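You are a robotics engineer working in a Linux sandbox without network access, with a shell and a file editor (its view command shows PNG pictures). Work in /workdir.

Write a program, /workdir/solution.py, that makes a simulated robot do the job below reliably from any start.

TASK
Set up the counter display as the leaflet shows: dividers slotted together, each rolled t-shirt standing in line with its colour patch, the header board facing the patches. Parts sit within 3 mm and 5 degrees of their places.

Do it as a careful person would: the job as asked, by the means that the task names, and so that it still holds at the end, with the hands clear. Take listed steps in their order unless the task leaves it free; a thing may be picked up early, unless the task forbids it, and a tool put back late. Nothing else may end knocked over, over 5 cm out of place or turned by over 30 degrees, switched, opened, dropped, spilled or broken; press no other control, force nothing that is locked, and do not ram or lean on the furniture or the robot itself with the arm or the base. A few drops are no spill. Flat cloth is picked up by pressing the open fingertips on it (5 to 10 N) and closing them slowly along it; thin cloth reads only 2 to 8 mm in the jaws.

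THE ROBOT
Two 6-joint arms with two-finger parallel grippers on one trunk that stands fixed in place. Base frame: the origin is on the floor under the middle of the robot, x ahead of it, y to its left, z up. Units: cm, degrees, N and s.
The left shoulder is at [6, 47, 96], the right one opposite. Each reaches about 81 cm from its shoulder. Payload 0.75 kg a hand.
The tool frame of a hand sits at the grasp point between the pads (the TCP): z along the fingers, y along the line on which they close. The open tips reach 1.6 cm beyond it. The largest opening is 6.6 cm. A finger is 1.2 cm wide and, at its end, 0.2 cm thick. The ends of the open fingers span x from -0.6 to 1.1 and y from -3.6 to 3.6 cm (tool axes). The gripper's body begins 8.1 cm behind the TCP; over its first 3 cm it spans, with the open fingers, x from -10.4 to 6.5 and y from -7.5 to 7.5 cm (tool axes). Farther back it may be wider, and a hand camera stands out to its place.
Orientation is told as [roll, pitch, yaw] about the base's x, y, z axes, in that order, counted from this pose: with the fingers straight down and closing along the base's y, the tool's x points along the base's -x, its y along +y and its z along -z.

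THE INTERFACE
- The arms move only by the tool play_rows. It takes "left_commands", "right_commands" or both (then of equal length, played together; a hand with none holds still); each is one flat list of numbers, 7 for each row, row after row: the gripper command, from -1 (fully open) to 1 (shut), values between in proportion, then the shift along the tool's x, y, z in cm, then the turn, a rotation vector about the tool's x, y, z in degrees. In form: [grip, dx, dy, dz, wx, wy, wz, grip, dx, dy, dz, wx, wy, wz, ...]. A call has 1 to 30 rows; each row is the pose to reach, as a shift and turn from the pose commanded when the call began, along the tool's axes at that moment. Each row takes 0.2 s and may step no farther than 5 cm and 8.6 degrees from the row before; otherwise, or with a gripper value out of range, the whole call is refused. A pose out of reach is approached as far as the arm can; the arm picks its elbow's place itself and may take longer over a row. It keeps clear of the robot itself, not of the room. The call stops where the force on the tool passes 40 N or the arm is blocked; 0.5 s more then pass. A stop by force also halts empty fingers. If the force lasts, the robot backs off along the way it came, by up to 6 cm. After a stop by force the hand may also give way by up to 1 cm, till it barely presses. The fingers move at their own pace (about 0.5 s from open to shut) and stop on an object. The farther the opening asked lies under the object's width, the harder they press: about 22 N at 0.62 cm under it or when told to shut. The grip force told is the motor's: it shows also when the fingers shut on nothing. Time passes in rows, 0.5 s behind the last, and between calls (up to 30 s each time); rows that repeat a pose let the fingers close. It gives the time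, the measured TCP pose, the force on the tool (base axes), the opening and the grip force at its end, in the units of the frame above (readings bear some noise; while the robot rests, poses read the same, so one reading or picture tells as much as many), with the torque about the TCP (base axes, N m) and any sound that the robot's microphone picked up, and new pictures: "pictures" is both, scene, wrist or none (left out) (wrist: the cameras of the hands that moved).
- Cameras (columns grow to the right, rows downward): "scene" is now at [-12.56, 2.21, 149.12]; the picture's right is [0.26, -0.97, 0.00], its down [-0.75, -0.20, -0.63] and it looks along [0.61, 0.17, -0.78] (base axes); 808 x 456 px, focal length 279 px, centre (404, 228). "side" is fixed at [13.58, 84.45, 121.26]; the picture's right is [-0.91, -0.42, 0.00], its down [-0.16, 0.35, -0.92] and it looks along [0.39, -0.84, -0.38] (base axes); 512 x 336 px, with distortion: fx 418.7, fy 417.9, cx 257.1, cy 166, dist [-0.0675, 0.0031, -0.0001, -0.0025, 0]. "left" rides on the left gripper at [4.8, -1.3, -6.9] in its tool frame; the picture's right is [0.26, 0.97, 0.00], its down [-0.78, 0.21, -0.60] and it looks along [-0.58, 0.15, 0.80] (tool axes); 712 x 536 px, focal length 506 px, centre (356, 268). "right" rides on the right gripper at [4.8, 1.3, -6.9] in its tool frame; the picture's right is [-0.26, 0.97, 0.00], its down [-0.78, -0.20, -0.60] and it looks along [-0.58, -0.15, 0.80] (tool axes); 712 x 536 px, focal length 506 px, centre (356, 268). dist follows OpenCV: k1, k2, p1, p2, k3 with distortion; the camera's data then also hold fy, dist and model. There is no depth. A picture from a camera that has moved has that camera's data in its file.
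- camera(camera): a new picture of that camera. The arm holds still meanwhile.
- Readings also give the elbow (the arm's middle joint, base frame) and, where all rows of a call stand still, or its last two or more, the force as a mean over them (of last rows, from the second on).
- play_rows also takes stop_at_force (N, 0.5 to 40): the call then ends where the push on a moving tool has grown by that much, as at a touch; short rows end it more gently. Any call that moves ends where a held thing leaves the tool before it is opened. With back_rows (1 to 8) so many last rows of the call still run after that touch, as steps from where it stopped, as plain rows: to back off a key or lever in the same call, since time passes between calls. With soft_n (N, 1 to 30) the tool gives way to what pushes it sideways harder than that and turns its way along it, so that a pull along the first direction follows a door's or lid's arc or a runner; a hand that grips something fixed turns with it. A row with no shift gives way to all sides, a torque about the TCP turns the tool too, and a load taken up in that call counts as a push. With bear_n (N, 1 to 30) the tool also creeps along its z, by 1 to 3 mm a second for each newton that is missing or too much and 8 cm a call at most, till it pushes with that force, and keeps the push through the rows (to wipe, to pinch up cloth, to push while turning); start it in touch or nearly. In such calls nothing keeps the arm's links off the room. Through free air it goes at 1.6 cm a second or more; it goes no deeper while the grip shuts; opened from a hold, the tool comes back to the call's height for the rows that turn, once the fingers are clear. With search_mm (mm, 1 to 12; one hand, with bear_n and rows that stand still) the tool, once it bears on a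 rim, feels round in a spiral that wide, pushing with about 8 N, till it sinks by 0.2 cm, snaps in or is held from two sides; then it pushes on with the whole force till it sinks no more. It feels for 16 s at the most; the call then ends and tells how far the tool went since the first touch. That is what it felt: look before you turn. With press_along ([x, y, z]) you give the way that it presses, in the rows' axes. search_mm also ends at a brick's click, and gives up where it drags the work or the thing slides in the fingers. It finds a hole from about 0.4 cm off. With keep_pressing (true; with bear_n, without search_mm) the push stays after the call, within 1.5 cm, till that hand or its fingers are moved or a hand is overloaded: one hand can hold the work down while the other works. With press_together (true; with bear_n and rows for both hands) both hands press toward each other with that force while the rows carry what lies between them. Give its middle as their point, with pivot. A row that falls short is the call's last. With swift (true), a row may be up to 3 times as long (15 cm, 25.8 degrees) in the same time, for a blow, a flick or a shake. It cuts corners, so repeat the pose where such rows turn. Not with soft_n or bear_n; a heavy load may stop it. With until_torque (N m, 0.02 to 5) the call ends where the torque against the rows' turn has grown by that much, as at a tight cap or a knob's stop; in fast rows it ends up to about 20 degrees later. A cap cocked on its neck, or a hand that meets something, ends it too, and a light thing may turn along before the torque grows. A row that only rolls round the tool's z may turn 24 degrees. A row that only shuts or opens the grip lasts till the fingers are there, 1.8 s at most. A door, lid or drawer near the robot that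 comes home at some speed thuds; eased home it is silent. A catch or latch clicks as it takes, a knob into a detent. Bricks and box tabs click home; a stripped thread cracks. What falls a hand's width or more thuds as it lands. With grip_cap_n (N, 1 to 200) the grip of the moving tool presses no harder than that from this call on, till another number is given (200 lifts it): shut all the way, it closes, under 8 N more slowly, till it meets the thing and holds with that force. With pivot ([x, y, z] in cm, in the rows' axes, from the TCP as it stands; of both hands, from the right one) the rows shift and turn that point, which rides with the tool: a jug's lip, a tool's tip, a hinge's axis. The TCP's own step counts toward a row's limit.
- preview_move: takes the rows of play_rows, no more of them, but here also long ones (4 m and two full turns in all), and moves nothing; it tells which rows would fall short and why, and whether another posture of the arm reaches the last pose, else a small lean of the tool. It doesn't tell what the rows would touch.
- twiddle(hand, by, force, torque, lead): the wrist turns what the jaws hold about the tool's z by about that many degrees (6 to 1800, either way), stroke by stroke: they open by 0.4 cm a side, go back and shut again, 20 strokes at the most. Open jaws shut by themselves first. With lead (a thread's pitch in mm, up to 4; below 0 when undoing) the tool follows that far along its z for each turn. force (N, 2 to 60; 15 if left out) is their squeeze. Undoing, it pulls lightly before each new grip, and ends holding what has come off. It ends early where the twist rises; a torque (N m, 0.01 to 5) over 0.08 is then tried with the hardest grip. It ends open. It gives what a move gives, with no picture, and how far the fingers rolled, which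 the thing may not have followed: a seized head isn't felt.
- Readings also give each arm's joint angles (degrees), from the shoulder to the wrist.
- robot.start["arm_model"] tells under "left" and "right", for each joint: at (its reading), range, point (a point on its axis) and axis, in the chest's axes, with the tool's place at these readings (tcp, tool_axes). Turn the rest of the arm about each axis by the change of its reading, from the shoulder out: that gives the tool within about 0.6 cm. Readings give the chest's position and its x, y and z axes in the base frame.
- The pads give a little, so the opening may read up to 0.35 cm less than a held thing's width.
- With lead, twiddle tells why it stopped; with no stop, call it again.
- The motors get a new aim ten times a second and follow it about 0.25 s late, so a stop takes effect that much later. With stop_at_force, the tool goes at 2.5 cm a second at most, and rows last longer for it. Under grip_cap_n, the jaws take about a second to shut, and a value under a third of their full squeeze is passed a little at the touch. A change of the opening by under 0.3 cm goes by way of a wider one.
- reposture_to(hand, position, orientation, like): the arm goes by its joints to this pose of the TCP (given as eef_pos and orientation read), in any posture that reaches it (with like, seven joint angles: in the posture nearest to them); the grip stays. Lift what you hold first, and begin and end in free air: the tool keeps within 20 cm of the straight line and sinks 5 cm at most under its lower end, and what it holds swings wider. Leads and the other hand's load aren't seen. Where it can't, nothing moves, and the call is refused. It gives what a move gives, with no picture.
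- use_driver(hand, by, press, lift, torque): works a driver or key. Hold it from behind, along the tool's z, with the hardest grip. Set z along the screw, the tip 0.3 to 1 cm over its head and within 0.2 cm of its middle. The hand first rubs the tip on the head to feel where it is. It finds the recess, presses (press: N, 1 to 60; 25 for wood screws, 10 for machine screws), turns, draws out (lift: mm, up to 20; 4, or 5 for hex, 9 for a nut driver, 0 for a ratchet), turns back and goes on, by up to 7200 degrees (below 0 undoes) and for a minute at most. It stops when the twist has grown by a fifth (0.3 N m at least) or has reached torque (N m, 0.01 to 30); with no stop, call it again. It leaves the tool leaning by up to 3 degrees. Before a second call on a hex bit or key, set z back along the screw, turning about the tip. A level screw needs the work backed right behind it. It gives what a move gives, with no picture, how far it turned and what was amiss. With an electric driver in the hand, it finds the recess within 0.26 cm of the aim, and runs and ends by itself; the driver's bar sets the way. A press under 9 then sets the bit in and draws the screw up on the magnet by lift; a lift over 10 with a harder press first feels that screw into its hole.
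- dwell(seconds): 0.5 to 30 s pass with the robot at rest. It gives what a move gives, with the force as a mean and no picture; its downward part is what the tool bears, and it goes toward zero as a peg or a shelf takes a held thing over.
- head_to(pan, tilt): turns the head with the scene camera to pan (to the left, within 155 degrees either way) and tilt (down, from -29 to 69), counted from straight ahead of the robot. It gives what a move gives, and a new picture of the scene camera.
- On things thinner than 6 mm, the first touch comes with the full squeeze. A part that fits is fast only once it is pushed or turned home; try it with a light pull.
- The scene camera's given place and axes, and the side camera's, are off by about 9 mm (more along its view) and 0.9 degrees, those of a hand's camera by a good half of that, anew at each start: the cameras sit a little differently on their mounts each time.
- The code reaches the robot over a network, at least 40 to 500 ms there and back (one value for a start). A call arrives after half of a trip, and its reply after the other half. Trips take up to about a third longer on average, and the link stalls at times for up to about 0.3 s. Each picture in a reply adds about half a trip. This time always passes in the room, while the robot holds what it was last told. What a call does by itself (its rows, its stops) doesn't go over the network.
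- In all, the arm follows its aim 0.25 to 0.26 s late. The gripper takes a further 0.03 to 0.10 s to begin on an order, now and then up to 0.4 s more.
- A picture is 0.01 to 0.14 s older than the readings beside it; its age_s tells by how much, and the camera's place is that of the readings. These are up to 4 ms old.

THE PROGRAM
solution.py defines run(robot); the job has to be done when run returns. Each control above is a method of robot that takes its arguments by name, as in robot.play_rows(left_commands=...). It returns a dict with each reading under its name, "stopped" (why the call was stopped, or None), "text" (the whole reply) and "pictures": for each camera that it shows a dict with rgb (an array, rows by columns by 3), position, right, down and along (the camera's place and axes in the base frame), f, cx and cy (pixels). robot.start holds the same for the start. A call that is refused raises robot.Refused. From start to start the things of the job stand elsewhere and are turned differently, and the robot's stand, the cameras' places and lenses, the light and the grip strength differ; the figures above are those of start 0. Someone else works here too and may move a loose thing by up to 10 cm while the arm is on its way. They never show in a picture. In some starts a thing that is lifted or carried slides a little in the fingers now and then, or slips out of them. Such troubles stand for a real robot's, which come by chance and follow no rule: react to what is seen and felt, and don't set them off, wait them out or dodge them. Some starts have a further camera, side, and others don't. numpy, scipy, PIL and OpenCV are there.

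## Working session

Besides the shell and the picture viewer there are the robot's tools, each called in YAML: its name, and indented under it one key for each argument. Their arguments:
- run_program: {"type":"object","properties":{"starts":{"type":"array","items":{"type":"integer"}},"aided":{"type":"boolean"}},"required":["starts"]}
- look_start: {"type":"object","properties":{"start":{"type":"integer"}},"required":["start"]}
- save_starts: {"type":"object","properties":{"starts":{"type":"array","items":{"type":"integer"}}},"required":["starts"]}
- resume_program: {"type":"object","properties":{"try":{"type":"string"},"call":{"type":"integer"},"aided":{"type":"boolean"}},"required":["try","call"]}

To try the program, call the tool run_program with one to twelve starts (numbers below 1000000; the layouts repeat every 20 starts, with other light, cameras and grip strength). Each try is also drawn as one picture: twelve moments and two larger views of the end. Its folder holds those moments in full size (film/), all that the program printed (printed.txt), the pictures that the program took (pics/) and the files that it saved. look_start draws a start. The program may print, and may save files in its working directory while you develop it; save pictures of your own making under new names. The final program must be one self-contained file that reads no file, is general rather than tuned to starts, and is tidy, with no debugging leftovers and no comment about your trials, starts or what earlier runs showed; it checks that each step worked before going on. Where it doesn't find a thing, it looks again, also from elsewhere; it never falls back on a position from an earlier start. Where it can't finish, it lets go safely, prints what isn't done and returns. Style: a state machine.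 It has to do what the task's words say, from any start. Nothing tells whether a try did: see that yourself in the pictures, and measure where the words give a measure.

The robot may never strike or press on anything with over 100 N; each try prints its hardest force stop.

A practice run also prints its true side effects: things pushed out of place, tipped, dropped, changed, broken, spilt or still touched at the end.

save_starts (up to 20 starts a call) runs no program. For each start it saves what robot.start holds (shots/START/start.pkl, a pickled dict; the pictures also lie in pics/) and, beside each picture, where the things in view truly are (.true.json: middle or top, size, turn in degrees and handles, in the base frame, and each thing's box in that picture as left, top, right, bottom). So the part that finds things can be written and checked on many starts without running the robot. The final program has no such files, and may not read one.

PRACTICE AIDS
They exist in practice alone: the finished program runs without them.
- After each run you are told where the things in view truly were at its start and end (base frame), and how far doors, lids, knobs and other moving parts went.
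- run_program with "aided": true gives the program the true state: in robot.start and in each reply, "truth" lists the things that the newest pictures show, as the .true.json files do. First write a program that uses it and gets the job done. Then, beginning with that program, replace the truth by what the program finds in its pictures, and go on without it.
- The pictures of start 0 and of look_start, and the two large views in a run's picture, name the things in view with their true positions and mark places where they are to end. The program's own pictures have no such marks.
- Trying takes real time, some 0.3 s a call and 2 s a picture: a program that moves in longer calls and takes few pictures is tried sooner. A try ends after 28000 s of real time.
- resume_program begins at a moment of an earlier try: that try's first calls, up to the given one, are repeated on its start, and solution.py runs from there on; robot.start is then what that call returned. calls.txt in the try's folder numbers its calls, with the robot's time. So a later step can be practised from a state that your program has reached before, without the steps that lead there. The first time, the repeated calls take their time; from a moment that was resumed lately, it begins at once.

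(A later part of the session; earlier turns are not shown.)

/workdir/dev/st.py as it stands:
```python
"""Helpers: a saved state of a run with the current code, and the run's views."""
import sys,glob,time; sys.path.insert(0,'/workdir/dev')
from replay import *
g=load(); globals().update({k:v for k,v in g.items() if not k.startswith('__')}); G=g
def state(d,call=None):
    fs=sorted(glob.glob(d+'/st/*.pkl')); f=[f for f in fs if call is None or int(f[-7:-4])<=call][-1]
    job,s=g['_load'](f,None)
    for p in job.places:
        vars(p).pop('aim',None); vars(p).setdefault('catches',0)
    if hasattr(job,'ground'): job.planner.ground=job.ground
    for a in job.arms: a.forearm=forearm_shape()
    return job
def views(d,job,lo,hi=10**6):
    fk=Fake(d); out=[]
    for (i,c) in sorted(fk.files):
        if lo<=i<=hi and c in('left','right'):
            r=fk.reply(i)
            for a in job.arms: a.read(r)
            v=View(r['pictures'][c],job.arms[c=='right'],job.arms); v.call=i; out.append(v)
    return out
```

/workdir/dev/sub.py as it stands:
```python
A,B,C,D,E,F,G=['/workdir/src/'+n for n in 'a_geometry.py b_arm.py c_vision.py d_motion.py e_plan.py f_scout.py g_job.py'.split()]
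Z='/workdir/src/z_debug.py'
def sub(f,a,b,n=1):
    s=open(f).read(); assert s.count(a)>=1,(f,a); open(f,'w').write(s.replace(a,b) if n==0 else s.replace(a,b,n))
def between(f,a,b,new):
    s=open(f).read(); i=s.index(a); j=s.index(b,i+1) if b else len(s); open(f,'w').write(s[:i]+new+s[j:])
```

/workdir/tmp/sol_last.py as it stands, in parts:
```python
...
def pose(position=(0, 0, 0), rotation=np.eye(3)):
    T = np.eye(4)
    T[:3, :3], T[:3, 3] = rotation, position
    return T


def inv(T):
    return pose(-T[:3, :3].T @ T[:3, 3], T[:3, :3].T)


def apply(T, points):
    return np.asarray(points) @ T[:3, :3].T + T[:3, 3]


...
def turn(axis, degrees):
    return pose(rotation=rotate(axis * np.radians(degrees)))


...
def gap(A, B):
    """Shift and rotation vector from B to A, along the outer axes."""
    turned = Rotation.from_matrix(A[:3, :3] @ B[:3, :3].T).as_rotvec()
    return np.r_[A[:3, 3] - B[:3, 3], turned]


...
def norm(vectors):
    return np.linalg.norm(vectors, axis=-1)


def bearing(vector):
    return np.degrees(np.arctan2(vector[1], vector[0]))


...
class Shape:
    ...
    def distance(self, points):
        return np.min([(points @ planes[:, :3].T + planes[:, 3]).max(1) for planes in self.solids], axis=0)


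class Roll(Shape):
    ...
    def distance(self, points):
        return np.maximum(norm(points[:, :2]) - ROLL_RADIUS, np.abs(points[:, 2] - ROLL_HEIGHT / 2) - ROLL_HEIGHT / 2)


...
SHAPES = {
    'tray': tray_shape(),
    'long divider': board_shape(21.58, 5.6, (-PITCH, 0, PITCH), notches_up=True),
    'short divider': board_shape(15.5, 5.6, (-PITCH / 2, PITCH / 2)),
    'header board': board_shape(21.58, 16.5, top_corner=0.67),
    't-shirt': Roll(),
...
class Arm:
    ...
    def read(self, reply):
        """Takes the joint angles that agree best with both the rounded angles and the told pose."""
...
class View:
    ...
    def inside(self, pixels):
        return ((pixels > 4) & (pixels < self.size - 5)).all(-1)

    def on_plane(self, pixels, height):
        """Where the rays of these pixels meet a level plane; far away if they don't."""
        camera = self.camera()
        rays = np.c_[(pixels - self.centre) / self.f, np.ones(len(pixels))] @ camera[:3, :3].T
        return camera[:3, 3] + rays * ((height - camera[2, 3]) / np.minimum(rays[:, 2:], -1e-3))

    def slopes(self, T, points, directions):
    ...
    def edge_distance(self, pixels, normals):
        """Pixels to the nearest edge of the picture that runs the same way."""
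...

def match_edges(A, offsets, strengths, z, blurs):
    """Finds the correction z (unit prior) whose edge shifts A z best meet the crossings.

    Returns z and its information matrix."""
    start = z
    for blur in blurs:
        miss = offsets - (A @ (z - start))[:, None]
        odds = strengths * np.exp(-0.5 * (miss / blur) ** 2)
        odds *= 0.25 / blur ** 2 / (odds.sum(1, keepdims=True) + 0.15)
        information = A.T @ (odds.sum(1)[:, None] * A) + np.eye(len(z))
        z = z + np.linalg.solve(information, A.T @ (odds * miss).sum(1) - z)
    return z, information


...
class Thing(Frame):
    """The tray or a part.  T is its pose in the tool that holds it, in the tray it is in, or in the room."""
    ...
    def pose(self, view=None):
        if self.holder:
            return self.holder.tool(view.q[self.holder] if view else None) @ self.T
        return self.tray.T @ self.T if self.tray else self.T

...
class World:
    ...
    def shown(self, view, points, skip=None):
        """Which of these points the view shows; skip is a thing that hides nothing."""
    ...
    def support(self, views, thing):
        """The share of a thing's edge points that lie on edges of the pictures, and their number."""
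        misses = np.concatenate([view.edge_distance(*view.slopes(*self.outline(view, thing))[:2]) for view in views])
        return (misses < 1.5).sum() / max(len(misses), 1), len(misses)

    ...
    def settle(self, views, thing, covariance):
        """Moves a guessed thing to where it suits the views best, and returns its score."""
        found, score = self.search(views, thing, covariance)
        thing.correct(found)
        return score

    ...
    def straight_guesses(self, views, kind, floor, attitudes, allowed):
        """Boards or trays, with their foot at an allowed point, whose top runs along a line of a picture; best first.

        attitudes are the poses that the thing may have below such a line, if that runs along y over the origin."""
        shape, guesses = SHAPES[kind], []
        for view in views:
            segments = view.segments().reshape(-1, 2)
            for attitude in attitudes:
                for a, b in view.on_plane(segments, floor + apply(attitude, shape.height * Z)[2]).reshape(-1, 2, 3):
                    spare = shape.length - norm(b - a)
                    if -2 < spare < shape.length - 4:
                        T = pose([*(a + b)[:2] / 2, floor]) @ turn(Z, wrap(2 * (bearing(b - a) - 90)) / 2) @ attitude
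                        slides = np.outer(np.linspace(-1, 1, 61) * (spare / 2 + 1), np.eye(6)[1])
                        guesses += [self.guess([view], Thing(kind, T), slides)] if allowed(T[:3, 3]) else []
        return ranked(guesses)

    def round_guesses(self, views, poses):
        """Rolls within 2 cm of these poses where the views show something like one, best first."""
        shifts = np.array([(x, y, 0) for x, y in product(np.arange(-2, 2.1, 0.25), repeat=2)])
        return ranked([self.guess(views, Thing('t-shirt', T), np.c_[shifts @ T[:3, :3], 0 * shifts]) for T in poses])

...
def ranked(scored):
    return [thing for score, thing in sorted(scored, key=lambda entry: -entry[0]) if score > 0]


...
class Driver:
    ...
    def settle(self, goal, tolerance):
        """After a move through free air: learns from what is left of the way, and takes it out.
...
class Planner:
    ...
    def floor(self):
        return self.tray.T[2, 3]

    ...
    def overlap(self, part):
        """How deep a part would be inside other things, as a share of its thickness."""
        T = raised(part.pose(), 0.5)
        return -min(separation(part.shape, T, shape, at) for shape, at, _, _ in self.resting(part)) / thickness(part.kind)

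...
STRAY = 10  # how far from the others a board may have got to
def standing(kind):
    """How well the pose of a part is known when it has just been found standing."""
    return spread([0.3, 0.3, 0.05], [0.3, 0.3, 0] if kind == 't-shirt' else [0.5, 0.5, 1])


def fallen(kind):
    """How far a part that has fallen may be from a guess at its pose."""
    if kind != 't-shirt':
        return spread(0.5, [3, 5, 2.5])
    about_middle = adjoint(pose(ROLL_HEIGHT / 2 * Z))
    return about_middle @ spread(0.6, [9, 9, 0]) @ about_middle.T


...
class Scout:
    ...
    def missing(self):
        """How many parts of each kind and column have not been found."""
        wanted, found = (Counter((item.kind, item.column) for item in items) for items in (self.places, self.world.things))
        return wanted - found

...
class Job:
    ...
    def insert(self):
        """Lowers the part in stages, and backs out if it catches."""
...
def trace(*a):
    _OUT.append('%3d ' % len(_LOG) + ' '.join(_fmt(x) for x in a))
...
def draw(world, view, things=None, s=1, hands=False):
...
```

```bash
cd /workdir; python - <<'E'
import sys; sys.path.insert(0,'dev')
from sub import *
sub(C,'''    def round_guesses(self, views, poses):''','''    def new_lines(self, views, heights, allowed):
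        """The ends of straight edges in the room that no known thing explains, best confirmed first."""
        eyes, rays = [], []
        for view in views:
            segments = view.segments()
            segments = segments[norm(segments[:, 1] - segments[:, 0]) > 30]
            rays += list(view.rays(segments))
            eyes += [view.camera()[:3, 3]] * len(segments)
        planes, pairings = np.array([np.cross(*pair) for pair in rays]), []
        for eye, pair in zip(eyes, rays):
            depths = ((eyes - eye) * planes).sum(1)[:, None] / (planes @ pair.T + 1e-12)
            ends = eye + depths[:, :, None] * pair
            lengths, rises = norm(ends[:, 1] - ends[:, 0]), np.abs(ends[:, 1, 2] - ends[:, 0, 2])
            likely = ((ends[..., 2] > heights[0]) & (ends[..., 2] < heights[1]) & (depths > 10)).all(1)
            ends = ends[likely & (lengths > 3) & (lengths < 23) & (rises < 0.7 * lengths)]
            if len(ends):
                spans = ends[:, 1:] - ends[:, :1]
                scores = agreement(views, ends[:, :1] + spans * np.linspace(0.1, 0.9, 8)[:, None], spans, 1.5)
                pairings.append(((scores * norm(spans[:, 0]) ** 0.5).max(), ends[scores.argmax()]))
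        lines = []
        for ends in ranked(pairings):
            known = any(np.abs(t.shape.distance(apply(inv(t.pose()), ends))).max() < 0.25 for t in self.things)
            again = any(norm(np.cross(ends - a, b - a)).max() < 0.35 * norm(b - a) for a, b in lines)
            if allowed(ends.mean(0)) and not known and not again:
                lines.append(ends)
        return lines

    def board_guesses(self, views, kind, floor, allowed):
        """Boards at any slant, with a long edge on a line that the views agree on; best first."""
        shape, guesses = SHAPES[kind], []
        rim, directions = shape.edges[::len(shape.edges) // 60, :2].transpose(1, 0, 2) * [0, 1, 1]
        slides = np.arange(-0.4 * shape.length, 0.4 * shape.length, 0.4)
        about_line = np.array([turn(Y, angle) @ pose([0, slide, -z])
                               for slide, angle, z in product(slides, range(0, 360, 4), (0, shape.height))])
        for a, b in self.new_lines(views, (floor - 0.3, floor + shape.height + 7), allowed)[:30]:
            line = pose((a + b) / 2) @ turn(Z, bearing(b - a) - 90) @ turn(X, np.degrees(np.arcsin((b - a)[2] / norm(b - a))))
            poses = line @ about_line[np.abs(about_line[:, 1, 3]) < (shape.length - norm(b - a)) / 2 + 1]
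            poses = poses[(poses[:, 2, :3] @ shape.corners.T).min(1) + poses[:, 2, 3] > floor - 0.6]
            if len(poses):
                turns = poses[:, :3, :3].transpose(0, 2, 1)
                near = [view for view in views if self.shown(view, np.array([a, b])).any()]
                scores = agreement(near, rim @ turns + poses[:, None, :3, 3], directions @ turns, 2.5)
                guesses.append((scores.max(), Thing(kind, poses[scores.argmax()])))
        return ranked(guesses)

    def round_guesses(self, views, poses):''')
sub(C,'''    def on_plane(self, pixels, height):
        """Where the rays of these pixels meet a level plane; far away if they don't."""
        camera = self.camera()
        rays = np.c_[(pixels - self.centre) / self.f, np.ones(len(pixels))] @ camera[:3, :3].T
        return camera[:3, 3] + rays * ((height - camera[2, 3]) / np.minimum(rays[:, 2:], -1e-3))
''','''    def rays(self, pixels):
        return np.insert((pixels - self.centre) / self.f, 2, 1, axis=-1) @ self.camera()[:3, :3].T

    def on_plane(self, pixels, height):
        """Where the rays of these pixels meet a level plane; far away if they don't."""
        eye, rays = self.camera()[:3, 3], self.rays(pixels)
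        return eye + rays * ((height - eye[2]) / np.minimum(rays[..., 2:], -1e-3))
''')
sub(C,'''            segments = view.segments().reshape(-1, 2)
            for attitude in attitudes:
                for a, b in view.on_plane(segments, floor + apply(attitude, shape.height * Z)[2]).reshape(-1, 2, 3):
''','''            segments = view.segments()
            for attitude in attitudes:
                for a, b in view.on_plane(segments, floor + apply(attitude, shape.height * Z)[2]):
''')
sub(C,'''def match_edges(''','''def agreement(views, points, directions, blur):
    """For each set of edge points in the room, how well it lies on the edges of the views."""
    score = np.zeros(len(points))
    for view in views:
        back = inv(view.camera())
        pixels = view.pixels(apply(back, points))
        along = view.pixels(apply(back, points + 0.01 * directions)) - pixels
        nearness = np.exp(-0.5 * (view.edge_distance(pixels, along[..., ::-1] * [-1, 1]) / blur) ** 2)
        score += ((nearness - 0.25) * view.inside(pixels)).sum(1)
    return score


def match_edges(''')
E
cat > dev/fb.py <<'E'
import sys; sys.path.insert(0,'/workdir/dev')
from st import *
def searched(d,after):
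    """The job at the first search after this call, with the tour's views."""
    L=open(d+'/trace.txt').read().split('\n')
    ends=[int(l[:3]) for l in L if l[4:].startswith('search ->') and int(l[:3])>after]
    starts=[int(l[:3]) for l in L if '-> search' in l and int(l[:3])<ends[0]]
    job=state(d,ends[0]); V=views(d,job,starts[-1]+1,ends[0]); return job,V
def lean(T): return np.degrees(np.arccos(T[2,2])),np.degrees(np.arcsin(T[2,1]))
if __name__=='__main__':
  for a in sys.argv[1:]:
    d,after=a.split(':'); job,V=searched('runs/'+d,int(after)); w=job.world; pl=job.planner
    print(d,len(V),dict(job.scout.missing()))
    for kind,_ in job.scout.missing():
        t0=time.time(); gs=w.board_guesses(V,kind,pl.floor(),partial(pl.on_ground,margin=STRAY)); print(' %.0fs'%(time.time()-t0),len(gs)); best=None
        for t in gs[:5]:
            o=pl.overlap(t); s0=w.support(V,t); T0=t.T; w.settle(V,t,fallen(kind)); sc=w.settle(V,t,standing(kind)); s=w.support(V,t)
            print('  ',apply(t.T,t.shape.height/2*Z),np.array(lean(t.T)),'moved',G['_dg'](gap(t.T,T0)),'sup %.2f -> %.2f/%d'%(s0[0],*s),'score %.0f'%sc,'overlap %.2f %.2f'%(o,pl.overlap(t)),flush=True)
            if best is None or sc>best[0]: best=sc,t
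        cv2.imwrite('tmp/fb_%s.jpg'%d,np.hstack([draw(w,V[i],[best[1]]) for i in (3,5,6)]))
E
(python dev/fb.py 018_start77:33 018_start80:118 > tmp/o1.txt 2>&1 &  python dev/fb.py 014_start55:33 014_start63:150 > tmp/o2.txt 2>&1; wait); cat tmp/o1.txt tmp/o2.txt
```

```text
018_start77 20 {('long divider', None): 1}
 57s 29
   [45.88 27.88 79.44] [ 8.11 -8.1 ] moved [ 0.23 -0.25 -0.03 -0.58 -3.68  0.35] sup 0.57 -> 0.91/2483 score 900 overlap -5.37 -4.60
   [45.85 27.97 79.51] [7.38 7.37] moved [ 0.16 -0.09 -0.    0.97 -3.62  1.11] sup 0.60 -> 0.91/2482 score 922 overlap -5.28 -4.96
   [45.86 27.93 79.49] [7.3  7.29] moved [ 0.23 -0.14  0.01  0.38 -0.25  0.19] sup 0.46 -> 0.91/2474 score 907 overlap -5.33 -4.84
   [77.04  5.1  81.26] [53.73 -1.5 ] moved [ 0.31  0.14 -0.09  1.17 -1.67  1.74] sup 0.66 -> 0.68/2139 score 382 overlap -22.36 -23.39
   [70.28  8.51 74.96] [130.75  -0.68] moved [ 1.97 -1.12 -1.99  0.37  2.76  0.86] sup 0.57 -> 0.73/2400 score 367 overlap -6.37 -10.15
018_start80 20 {('short divider', None): 1}
 44s 20
   [51.48 12.12 81.13] [89.22  0.88] moved [ 0.14 -0.16 -0.2  -1.22 -0.82 -0.73] sup 0.71 -> 0.85/1478 score 358 overlap -1.33 -0.33
   [54.4  32.98 77.76] [ 0.85 -0.77] moved [ 0.12 -0.13 -0.24  0.16 -0.37  0.04] sup 0.75 -> 0.87/775 score 212 overlap 0.49 0.50
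   [69.53 13.33 76.5 ] [54.31 -1.12] moved [ 0.16  0.28 -0.33  2.99 -2.42  4.  ] sup 0.68 -> 0.65/1871 score 194 overlap -7.13 -5.91
   [69.89  4.88 76.15] [126.79   2.3 ] moved [ 1.41  0.14 -1.7  -3.25 -5.04 -2.26] sup 0.60 -> 0.69/1833 score 200 overlap -13.42 -15.67
   [41.33 33.07 76.61] [89.22  0.2 ] moved [ 0.11  0.16 -0.22 -0.1   1.22 -0.2 ] sup 0.80 -> 0.97/1239 score 523 overlap -32.85 -33.21
014_start55 20 {('long divider', None): 1}
 51s 30
   [45.91 24.37 76.22] [87.03  6.16] moved [-0.03  0.1  -0.26  0.47 -0.87  0.1 ] sup 0.81 -> 0.94/2178 score 873 overlap -0.08 0.14
   [70.15  3.93 75.05] [131.22  -1.12] moved [ 1.3  -0.15 -1.18  1.34  3.15  1.29] sup 0.65 -> 0.71/2303 score 339 overlap -12.34 -16.42
   [69.36  9.41 76.24] [125.58   2.27] moved [ 0.31  0.72 -0.37  2.11 -2.49  2.89] sup 0.63 -> 0.68/2464 score 262 overlap -7.84 -6.72
   [59.1  32.78 77.71] [ 0.16 -0.11] moved [ 0.21 -0.19 -0.41 -3.69 -0.21 -2.91] sup 0.73 -> 0.87/2286 score 479 overlap 0.48 0.49
   [59.12 32.77 77.73] [0.3 0.1] moved [ 0.45  0.03 -0.37 -0.1  -4.28 -0.12] sup 0.70 -> 0.87/2286 score 688 overlap 0.41 0.50
014_start63 20 {('long divider', None): 1}
 51s 28
   [51.76 27.65 77.58] [114.42   0.41] moved [ 0.08  0.02  0.08 -1.04  2.41 -0.26] sup 0.79 -> 0.87/1885 score 572 overlap 0.49 0.11
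   [51.91 27.67 77.44] [115.11  -0.82] moved [-0.06  0.21 -0.26 -1.55 -0.9  -1.88] sup 0.58 -> 0.87/1915 score 561 overlap -0.14 -0.08
   [51.79 27.64 77.59] [114.07  -0.98] moved [ 0.13 -0.06 -0.4   1.1  -1.91  0.71] sup 0.71 -> 0.85/1886 score 545 overlap 0.36 0.41
   [43.96  3.32 76.8 ] [ 8.51 -0.02] moved [ 0.63 -0.03 -0.61  0.24 -4.51 -0.2 ] sup 0.38 -> 0.65/903 score 153 overlap 0.80 1.12
   [72.11 10.44 76.33] [52.29  2.74] moved [ 0.53  0.41 -0.19  2.77 -0.65  3.6 ] sup 0.51 -> 0.62/2253 score 159 overlap -15.13 -14.77
```

```bash
cd /workdir; ls; wc -l src/*.py; cat build.sh; cat src/a_geometry.py
```

```text
__pycache__
bak
build.sh
dev
pics
runs
shots
solution.py
src
start0
tmp
  281 src/a_geometry.py
  176 src/b_arm.py
  450 src/c_vision.py
  144 src/d_motion.py
  288 src/e_plan.py
  145 src/f_scout.py
  433 src/g_job.py
  112 src/z_debug.py
 2029 total
#!/bin/bash
# build.sh [extra python line]
cd /workdir
{ cat src/[a-y]_*.py; echo; echo "STATES = [n for n in 'find_tray survey choose reach grasp carry align insert seat release finish search recover inspect put_back report'.split() if hasattr(Job, n)]"; cat src/z_debug.py; echo "$1"; } > ${OUT:-solution.py}
python -m py_compile ${OUT:-solution.py}
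"""Sets up the counter display: dividers, rolled t-shirts and header board.

The parts are found by matching their edges in the pictures.  The same matches
calibrate both arms and their cameras, so that the program works in true poses.
A state machine (class Job) then moves one part at a time and checks each step.
Units are cm and, unless a name or a call says degrees, radians.
"""
from collections import Counter
from contextlib import suppress
from functools import lru_cache, partial
from itertools import combinations, product

import cv2
import numpy as np
from scipy.linalg import block_diag
from scipy.spatial import ConvexHull
from scipy.spatial.transform import Rotation

X, Y, Z = np.eye(3)


# ---------------------------------------------------------------- poses

def pose(position=(0, 0, 0), rotation=np.eye(3)):
    T = np.eye(4)
    T[:3, :3], T[:3, 3] = rotation, position
    return T


def inv(T):
    return pose(-T[:3, :3].T @ T[:3, 3], T[:3, :3].T)


def apply(T, points):
    return np.asarray(points) @ T[:3, :3].T + T[:3, 3]


def rotate(vector):
    return cv2.Rodrigues(np.asarray(vector, float))[0]


def turn(axis, degrees):
    return pose(rotation=rotate(axis * np.radians(degrees)))


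def step(d):
    """The pose for a shift d[:3] and a rotation vector d[3:]."""
    return pose(d[:3], rotate(d[3:]))


def gap(A, B):
    """Shift and rotation vector from B to A, along the outer axes."""
    turned = Rotation.from_matrix(A[:3, :3] @ B[:3, :3].T).as_rotvec()
    return np.r_[A[:3, 3] - B[:3, 3], turned]


def raised(T, height):
    return pose(height * Z) @ T


def adjoint(T):
    """Turns a small step in the frame T into the same motion in the outer frame."""
    R = T[:3, :3]
    return np.block([[R, np.cross(T[:3, 3], R.T).T], [np.zeros((3, 3)), R]])


def spread(shift, degrees):
    """Covariance of a pose from its standard deviations."""
    return np.diag(np.r_[np.ones(3) * shift, np.ones(3) * np.radians(degrees)] ** 2)


def root(covariance):
    values, vectors = np.linalg.eigh(covariance)
    keep = values > 1e-12
    return vectors[:, keep] * np.sqrt(values[keep])


def norm(vectors):
    return np.linalg.norm(vectors, axis=-1)


def bearing(vector):
    return np.degrees(np.arctan2(vector[1], vector[0]))


def wrap(degrees):
    return (degrees + 180) % 360 - 180


# ---------------------------------------------------------------- shapes
# A part's frame lies in the middle of its foot, z up, x from its front to its back.

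TRAY_X, TRAY_Y, TRAY_HEIGHT, TRAY_FLOOR = 8.675, 11.355, 6.17, 0.6
ENTRY = TRAY_HEIGHT - TRAY_FLOOR
PITCH, GRID_X, HEADER_X = 5.3, -0.2, 7.81
PATCH_Z = 2.40, 4.18
BOARD = 0.3
ROLL_RADIUS, ROLL_HEIGHT = 2.2, 9.0
OPEN, TIP = 6.6, 1.57
PADS = np.array([0.3, 0, 1.1])  # where the fingers pinch, in the tool frame


class Shape:
    """Convex solids that hide and obstruct, and straight edges that a camera can see."""

    def __init__(self, length=0.0, height=0.0):
        self.length, self.height = length, height
        self.solids, self.corners = [], np.zeros((0, 3))
        self.skin = np.zeros((0, 3))
        self.edges = np.zeros((0, 4, 3))

    def solid(self, corners):
        corners = np.array(corners, float)
        planes = np.unique(ConvexHull(corners).equations.round(5), axis=0)
        touches = np.abs(corners @ planes[:, :3].T + planes[:, 3]) < 1e-3
        ridges = [np.linspace(corners[i], corners[j], int(norm(corners[i] - corners[j]) / 0.5) + 2)
                  for i, j in combinations(range(len(corners)), 2) if (touches[i] & touches[j]).sum() > 1]
        self.solids.append(planes)
        self.corners = np.vstack([self.corners, corners])
        self.skin = np.vstack([self.skin, *ridges])

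    def box(self, xs, ys, zs):
        self.solid(list(product(xs, ys, zs)))

    def edge(self, a, b, *faces):
        """An edge from a to b that shows where one of its faces (their normals) does."""
        a, b = np.array(a, float), np.array(b, float)
        count = int(norm(b - a) / 0.4 + 0.3)
        along = (b - a) / norm(b - a)
        samples = [[a + (b - a) * (i + 0.5) / count, along, faces[0], faces[-1]] for i in range(count)]
        self.edges = np.concatenate([self.edges, np.reshape(samples, (-1, 4, 3))])

    def outline(self, eye):
        """Points and directions of the edges that face an eye."""
        sight = eye - self.edges[:, 0]
        facing = np.einsum('nfi,ni->nf', self.edges[:, 2:], sight).max(1) > 0.03 * norm(sight)
        return self.edges[facing, 0], self.edges[facing, 1]

    def hides(self, eye, points, margin=-0.01):
        hidden = np.zeros(len(points), bool)
        for planes in self.solids:
            room = margin - planes[:, 3] - planes[:, :3] @ eye
            rate = (points - eye) @ planes[:, :3].T
            reach = room / np.where(rate == 0, 1e-9, rate)
            enter, leave = np.where(rate < 0, reach, 0).max(1), np.where(rate >= 0, reach, 1).min(1)
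            hidden |= enter < np.minimum(leave, 1)
        return hidden

    def distance(self, points):
        return np.min([(points @ planes[:, :3].T + planes[:, 3]).max(1) for planes in self.solids], axis=0)


class Roll(Shape):
    """A rolled t-shirt: a cylinder with rounded rims, seen by its silhouette."""
    RIM = 0.3

    def __init__(self):
        super().__init__(2 * ROLL_RADIUS, ROLL_HEIGHT)
        angles = np.arange(48) * np.pi / 24
        self.ring = np.c_[np.cos(angles), np.sin(angles), 0 * angles]
        self.solid([u * (ROLL_RADIUS - 0.08) + z * Z for u in self.ring[::3] for z in (0.12, ROLL_HEIGHT - 0.12)])
        self.skin = np.vstack([self.skin, np.outer(np.arange(1, ROLL_HEIGHT), Z)])

    def outline(self, eye):
        points, directions = [], []
        if norm(eye[:2]) > ROLL_RADIUS:
            heights = np.arange(0.6, ROLL_HEIGHT - 0.5, 0.3)
            for side in (-1, 1):
                angle = np.arctan2(eye[1], eye[0]) + side * np.arccos(ROLL_RADIUS / norm(eye[:2]))
                points.append(ROLL_RADIUS * np.array([np.cos(angle), np.sin(angle), 0]) + np.outer(heights, Z))
                directions.append(np.tile(Z, (len(heights), 1)))
        for z, outward in ((self.RIM, -Z), (ROLL_HEIGHT - self.RIM, Z)):
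            core = self.ring * (ROLL_RADIUS - self.RIM) + z * Z
            across, along = ((eye - core) * self.ring).sum(1), (eye - core) @ outward
            normal = np.abs(along)[:, None] * self.ring + np.outer(np.abs(across), outward)
            grazed = across * along < 0
            points.append((core + self.RIM * normal / norm(normal)[:, None])[grazed])
            directions.append(np.cross(Z, self.ring)[grazed])
        return np.vstack(points), np.vstack(directions)

    def distance(self, points):
        return np.maximum(norm(points[:, :2]) - ROLL_RADIUS, np.abs(points[:, 2] - ROLL_HEIGHT / 2) - ROLL_HEIGHT / 2)


def board_shape(length, height, notches=(), notches_up=False, top_corner=0.23):
    shape, half = Shape(length, height), length / 2
    near, far = (top_corner, 0.38) if notches_up else (0.38, top_corner)
    rim = [(-half, near), (near - half, 0)]
    for y in notches:
        rim += [(y - 0.51, 0), (y - 0.19, 0.32), (y - 0.19, 2.87), (y + 0.19, 2.87), (y + 0.19, 0.32), (y + 0.51, 0)]
    rim += [(half - near, 0), (half, near), (half, height - far), (half - far, height),
            (far - half, height), (-half, height - far)]
    rim = np.array([(0, y, height - z if notches_up else z) for y, z in rim], float)[::-1 if notches_up else 1]
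    for a, b in zip(rim, np.roll(rim, -1, axis=0)):
        for face in (X, -X):
            shape.edge(a + face * BOARD / 2, b + face * BOARD / 2, face, np.cross(b - a, X) / norm(b - a))
    shape.box((-BOARD / 2, BOARD / 2), (-half, half), (0, height))
    shape.skin = np.vstack([shape.skin, np.outer(np.arange(1 - half, half), Y) + height / 2 * Z])
    return shape


def tray_shape():
    shape = Shape(2 * TRAY_Y, TRAY_HEIGHT)
    top, inner_x, inner_y, pad_y = TRAY_HEIGHT, 8.0, 10.87, 10.45
    shape.box((-TRAY_X, TRAY_X), (-TRAY_Y, TRAY_Y), (0, TRAY_FLOOR))
    grooves = [GRID_X - PITCH / 2, GRID_X + PITCH / 2]
    pads = np.reshape([-inner_x] + [x + d for x in grooves for d in (-0.185, 0.185)] + [HEADER_X - 0.185], (3, 2))
    for s in (-1, 1):
        shape.box((s * inner_x, s * TRAY_X), (-TRAY_Y, TRAY_Y), (0, top))
        shape.box((-TRAY_X, TRAY_X), (s * pad_y, s * TRAY_Y), (0, top))
        for z, face in ((0, []), (top, [Z])):
            shape.edge((s * TRAY_X, -TRAY_Y, z), (s * TRAY_X, TRAY_Y, z), s * X, *face)
            shape.edge((-TRAY_X, s * TRAY_Y, z), (TRAY_X, s * TRAY_Y, z), s * Y, *face)
        shape.edge((s * inner_x, -pad_y, top), (s * inner_x, pad_y, top), -s * X, Z)
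        shape.edge((s * inner_x, -pad_y, TRAY_FLOOR), (s * inner_x, pad_y, TRAY_FLOOR), -s * X)
        for k in (-1, 1):
            shape.edge((k * TRAY_X, s * TRAY_Y, 0), (k * TRAY_X, s * TRAY_Y, top), k * X, s * Y)
        for a, b in pads:
            shape.edge((a + 0.3, s * pad_y, top), (b - 0.3, s * pad_y, top), Z, -s * Y)
            shape.edge((a + 0.3, s * inner_y, top), (b - 0.3, s * inner_y, top), Z)
        for x in pads.ravel()[1:]:
            shape.edge((x, s * pad_y, TRAY_FLOOR), (x, s * pad_y, top - 0.3), -s * Y)
    prints = [(-10.63, 10.63, 1.78, 4.81)] + [(y - 2, y + 2, *PATCH_Z) for y in COLUMNS]
    for y0, y1, z0, z1 in prints:
        frame = [(-TRAY_X - 0.01, y, z) for y, z in ((y0, z0), (y1, z0), (y1, z1), (y0, z1), (y0, z0))]
        for a, b in zip(frame, frame[1:]):
            shape.edge(a, b, -X)
    return shape


@lru_cache(maxsize=None)
def finger_shape(width):
    """Both fingers, in the tool frame."""
    shape = Shape()
    for s in (-1, 1):
        def at(xs, ys, zs):
            return [(x, s * (y + width / 2), z) for x, y, z in product(xs, ys, zs)]
        waist = at((-1.77, 1.76), (0.45, 2.19), [-3])
        shape.solid(waist + at((-0.15, 0.82), (0, 0.2), [TIP]))
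        shape.solid(waist + at((-2.7, 2.9), (0.45, 2.5), (-5.5, -8.1)))
    return shape


def finger_edges():
    """The edges of the open fingers that their own camera sees."""
    shape = Shape()
    for s in (-1, 1):
        def at(x, y, z):
            return x, s * (y + OPEN / 2), z
        shape.edge(at(0.70, 0, TIP), at(-0.07, 0, TIP), -s * Y)
        shape.edge(at(-0.146, -0.006, 1.557), at(-1.772, 0.446, -3), -s * Y)
        shape.edge(at(0.831, 0.191, 1.583), at(1.5, 1.633, -1.728), X)
    return shape


def wrist_shape(side):
    """The gripper's body, its cameras and the wrist, in the tool frame."""
    shape = Shape()
    shape.box((-1.8, 1.6), (-7.5, 7.5), (-9.9, -7.3))
    shape.box((-3.2, 3.2), (-3.0, 3.0), (-22.0, -9.9))
    shape.box((-10.6, -2.6), (-2.4, 2.4), (-14.0, -9.5))
    shape.box((2.6, 7.0), (-side * 2.9, side * 0.3), (-10.5, -6.3))
    return shape


def forearm_shape():
    """From the elbow to the wrist, against its x axis."""
    shape = Shape()
    shape.box((-33, 3), (-4, 4), (-4, 4))
    return shape


COLUMNS = PITCH * np.array([1.5, 0.5, -0.5, -1.5])
SHAPES = {
    'tray': tray_shape(),
    'long divider': board_shape(21.58, 5.6, (-PITCH, 0, PITCH), notches_up=True),
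    'short divider': board_shape(15.5, 5.6, (-PITCH / 2, PITCH / 2)),
    'header board': board_shape(21.58, 16.5, top_corner=0.67),
    't-shirt': Roll(),
    'fingers': finger_edges(),
}
```

```bash
cd /workdir; cat src/b_arm.py
```

```text
# ---------------------------------------------------------------- what is uncertain

class Frame:
    """An uncertain pose; corrections are small steps along its own axes."""

    def __init__(self, T=np.eye(4)):
        self.T = T

    def correct(self, d):
        self.T = self.T @ step(d)


class Offsets:
    """By how much an arm's joints truly stand off their readings."""

    def __init__(self):
        self.angles = np.zeros(6)

    def correct(self, d):
        self.angles = self.angles + d


class Belief:
    """One covariance over all uncertain items, six numbers each."""

    def __init__(self):
        self.items, self.P = [], np.zeros((0, 0))

    def reset(self, item, covariance):
        if item not in self.items:
            item.columns = slice(len(self.P), len(self.P) + 6)
            self.items.append(item)
            self.P = np.pad(self.P, (0, 6))
        self.P[item.columns] = self.P[:, item.columns] = 0
        self.widen(item, covariance)

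    def widen(self, item, covariance):
        self.P[item.columns, item.columns] += covariance

    def correct(self, d):
        for item in self.items:
            item.correct(d[item.columns])

    def snapshot(self):
        return self.P.copy(), [dict(vars(item)) for item in self.items]

    def restore(self, snapshot):
        self.P = snapshot[0].copy()
        for item, values in zip(self.items, snapshot[1]):
            vars(item).update(values)

    def motion(self, item, effect):
        """Spreads an item's 6 x 6 effect over the columns of all items."""
        full = np.zeros((6, len(self.P)))
        full[:, item.columns] = effect
        return full


# ---------------------------------------------------------------- arms

JOINTS = [0, 1, 3, 4, 5, 6]
FINGERS_DOWN = np.diag([-1.0, 1.0, -1.0])
WRIST = np.array([0, 0, -20.0])
REACH = 60.4  # from the shoulder to the wrist
# For each joint: the range in which it is used, and the narrower one that is preferred.
USED = np.radians([(-165, 165), (-90, 69), (20, 160), (-85, 85), (22, 120), (-170, 170)])
LIKED = np.radians([(-150, 150), (-70, 65), (52, 140), (-55, 55), (42, 105), (-150, 150)])


def leaning(yaw, tilt, roll=0):
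    """A tool rotation whose fingers lean by tilt towards the bearing yaw (degrees)."""
    return turn(Z, yaw) @ turn(Y, -tilt) @ turn(X, roll) @ pose(rotation=FINGERS_DOWN)


def jacobian(tool, axes, points):
    return np.vstack([np.cross(axes, tool[:3, 3] - points).T, axes.T])


def camera_pose(picture):
    axes = np.c_[picture['right'], picture['down'], picture['along']]
    return pose(picture['position'], Rotation.from_matrix(axes).as_matrix())


class Arm:
    """Kinematics and calibration of one arm.  q are the joint angles as they are read."""

    def __init__(self, name, start):
        model, chest = start['arm_model'][name], np.array(start['chest position'])
        self.name, self.side = name, 1 if name == 'left' else -1
        self.zero = np.radians(model['at'])[JOINTS]
        self.limits = np.radians(model['range'])[JOINTS]
        self.axes = np.array(model['axis'])[JOINTS]
        self.axes /= norm(self.axes)[:, None]
        self.points = np.array(model['point'])[JOINTS] + chest
        self.flange = pose(model['tcp'] + chest, Rotation.from_matrix(np.transpose(model['tool_axes'])).as_matrix())
        self.shoulder = self.points[1]
        self.body, self.forearm = wrist_shape(self.side), forearm_shape()
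        self.base, self.offsets, self.jitter = Frame(pose(self.shoulder)), Offsets(), Frame()
        self.mount = Frame(inv(self.told_pose(start)) @ camera_pose(start['pictures'][name]))
        self.read(start)

    def doubt(self, belief, shift):
        belief.reset(self.base, spread(shift, [0.6, 0.6, 2]))
        belief.reset(self.offsets, np.diag(np.radians([1.5, 1, 1, 3, 3, 3]) ** 2))
        belief.reset(self.mount, spread([0.5, 0.5, 1.1], 0.5))
        belief.reset(self.jitter, spread(0, 0))

    def told_pose(self, reply):
        rotation = Rotation.from_euler('xyz', reply[self.name + '_orientation'], degrees=True).as_matrix()
        return pose(reply[self.name + '_eef_pos'], rotation @ FINGERS_DOWN)

    def read(self, reply):
        """Takes the joint angles that agree best with both the rounded angles and the told pose."""
        q = np.radians(reply[self.name + '_joint angles'])[JOINTS]
        at, axes, points = self.chain(q)
        weights = np.repeat([0.04, 1.0], 3)
        J = weights[:, None] * jacobian(at, axes, points)
        self.q = q + np.linalg.solve(J.T @ J + np.eye(6), J.T @ (weights * gap(self.told_pose(reply), at)))
        self.width = reply[self.name + '_width']

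    def chain(self, q):
        """The tool pose of the flawless arm, and its joints' axes and points."""
        T, axes, points = np.eye(4), np.zeros((6, 3)), np.zeros((6, 3))
        for j in range(6):
            axes[j], points[j] = T[:3, :3] @ self.axes[j], apply(T, self.points[j])
            R = rotate(axes[j] * (q[j] - self.zero[j]))
            T = pose(points[j] - R @ points[j], R) @ T
        return T @ self.flange, axes, points

    def solve(self, T, q):
        """Joint angles near q that bring the flawless arm to T."""
        for _ in range(40):
            at, axes, points = self.chain(q)
            miss = gap(T, at)
            if np.abs(miss).max() < 1e-4:
                break
            change = np.linalg.lstsq(jacobian(at, axes, points), miss, rcond=1e-6)[0]
            q = np.clip(q + change / max(1, np.abs(change).max() / 0.3), *self.limits.T)
        return q

    def stand(self):
        return self.base.T @ pose(-self.shoulder)

    def tool(self, q=None):
        """Where the tool truly is at the readings q."""
        q = self.q if q is None else q
        return self.stand() @ self.chain(q + self.offsets.angles)[0] @ self.jitter.T

    def angles(self, T, q):
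        """The readings near q at which the tool truly is at T."""
        return self.solve(inv(self.stand()) @ T, q + self.offsets.angles) - self.offsets.angles

    def hull(self, T):
        """The open fingers, the hand and the forearm, each with its pose, when the tool is at T."""
        _, axes, points = self.chain(self.angles(T, self.zero) + self.offsets.angles)
        elbow = self.stand() @ pose(points[2], np.c_[axes[3], axes[2], np.cross(axes[3], axes[2])])
        return [(finger_shape(OPEN), T), (self.body, T), (self.forearm, elbow)]

    def stretch(self, T):
        """How far the wrist is from the shoulder with the tool at T."""
        return norm(apply(T, WRIST) - self.base.T[:3, 3])

    def strain(self, T):
        """A cost that grows as the joints leave their preferred ranges for T; infinite if they can't go there."""
        q = self.angles(T, self.zero)
        excess = ((q[:, None] - LIKED) / (USED - LIKED)).max(1).clip(0)
        return 4 * excess @ excess if excess.max() < 1 and norm(gap(T, self.tool(q))) < 0.01 else np.inf

    def motion(self, belief, q):
        """How the true tool moves with each correction of the belief."""
        _, axes, points = self.chain(q + self.offsets.angles)
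        joints = adjoint(self.stand()) @ np.vstack([np.cross(points, axes).T, axes.T])
        return (belief.motion(self.base, adjoint(self.base.T)) + belief.motion(self.offsets, joints)
                + belief.motion(self.jitter, adjoint(self.tool(q))))
```

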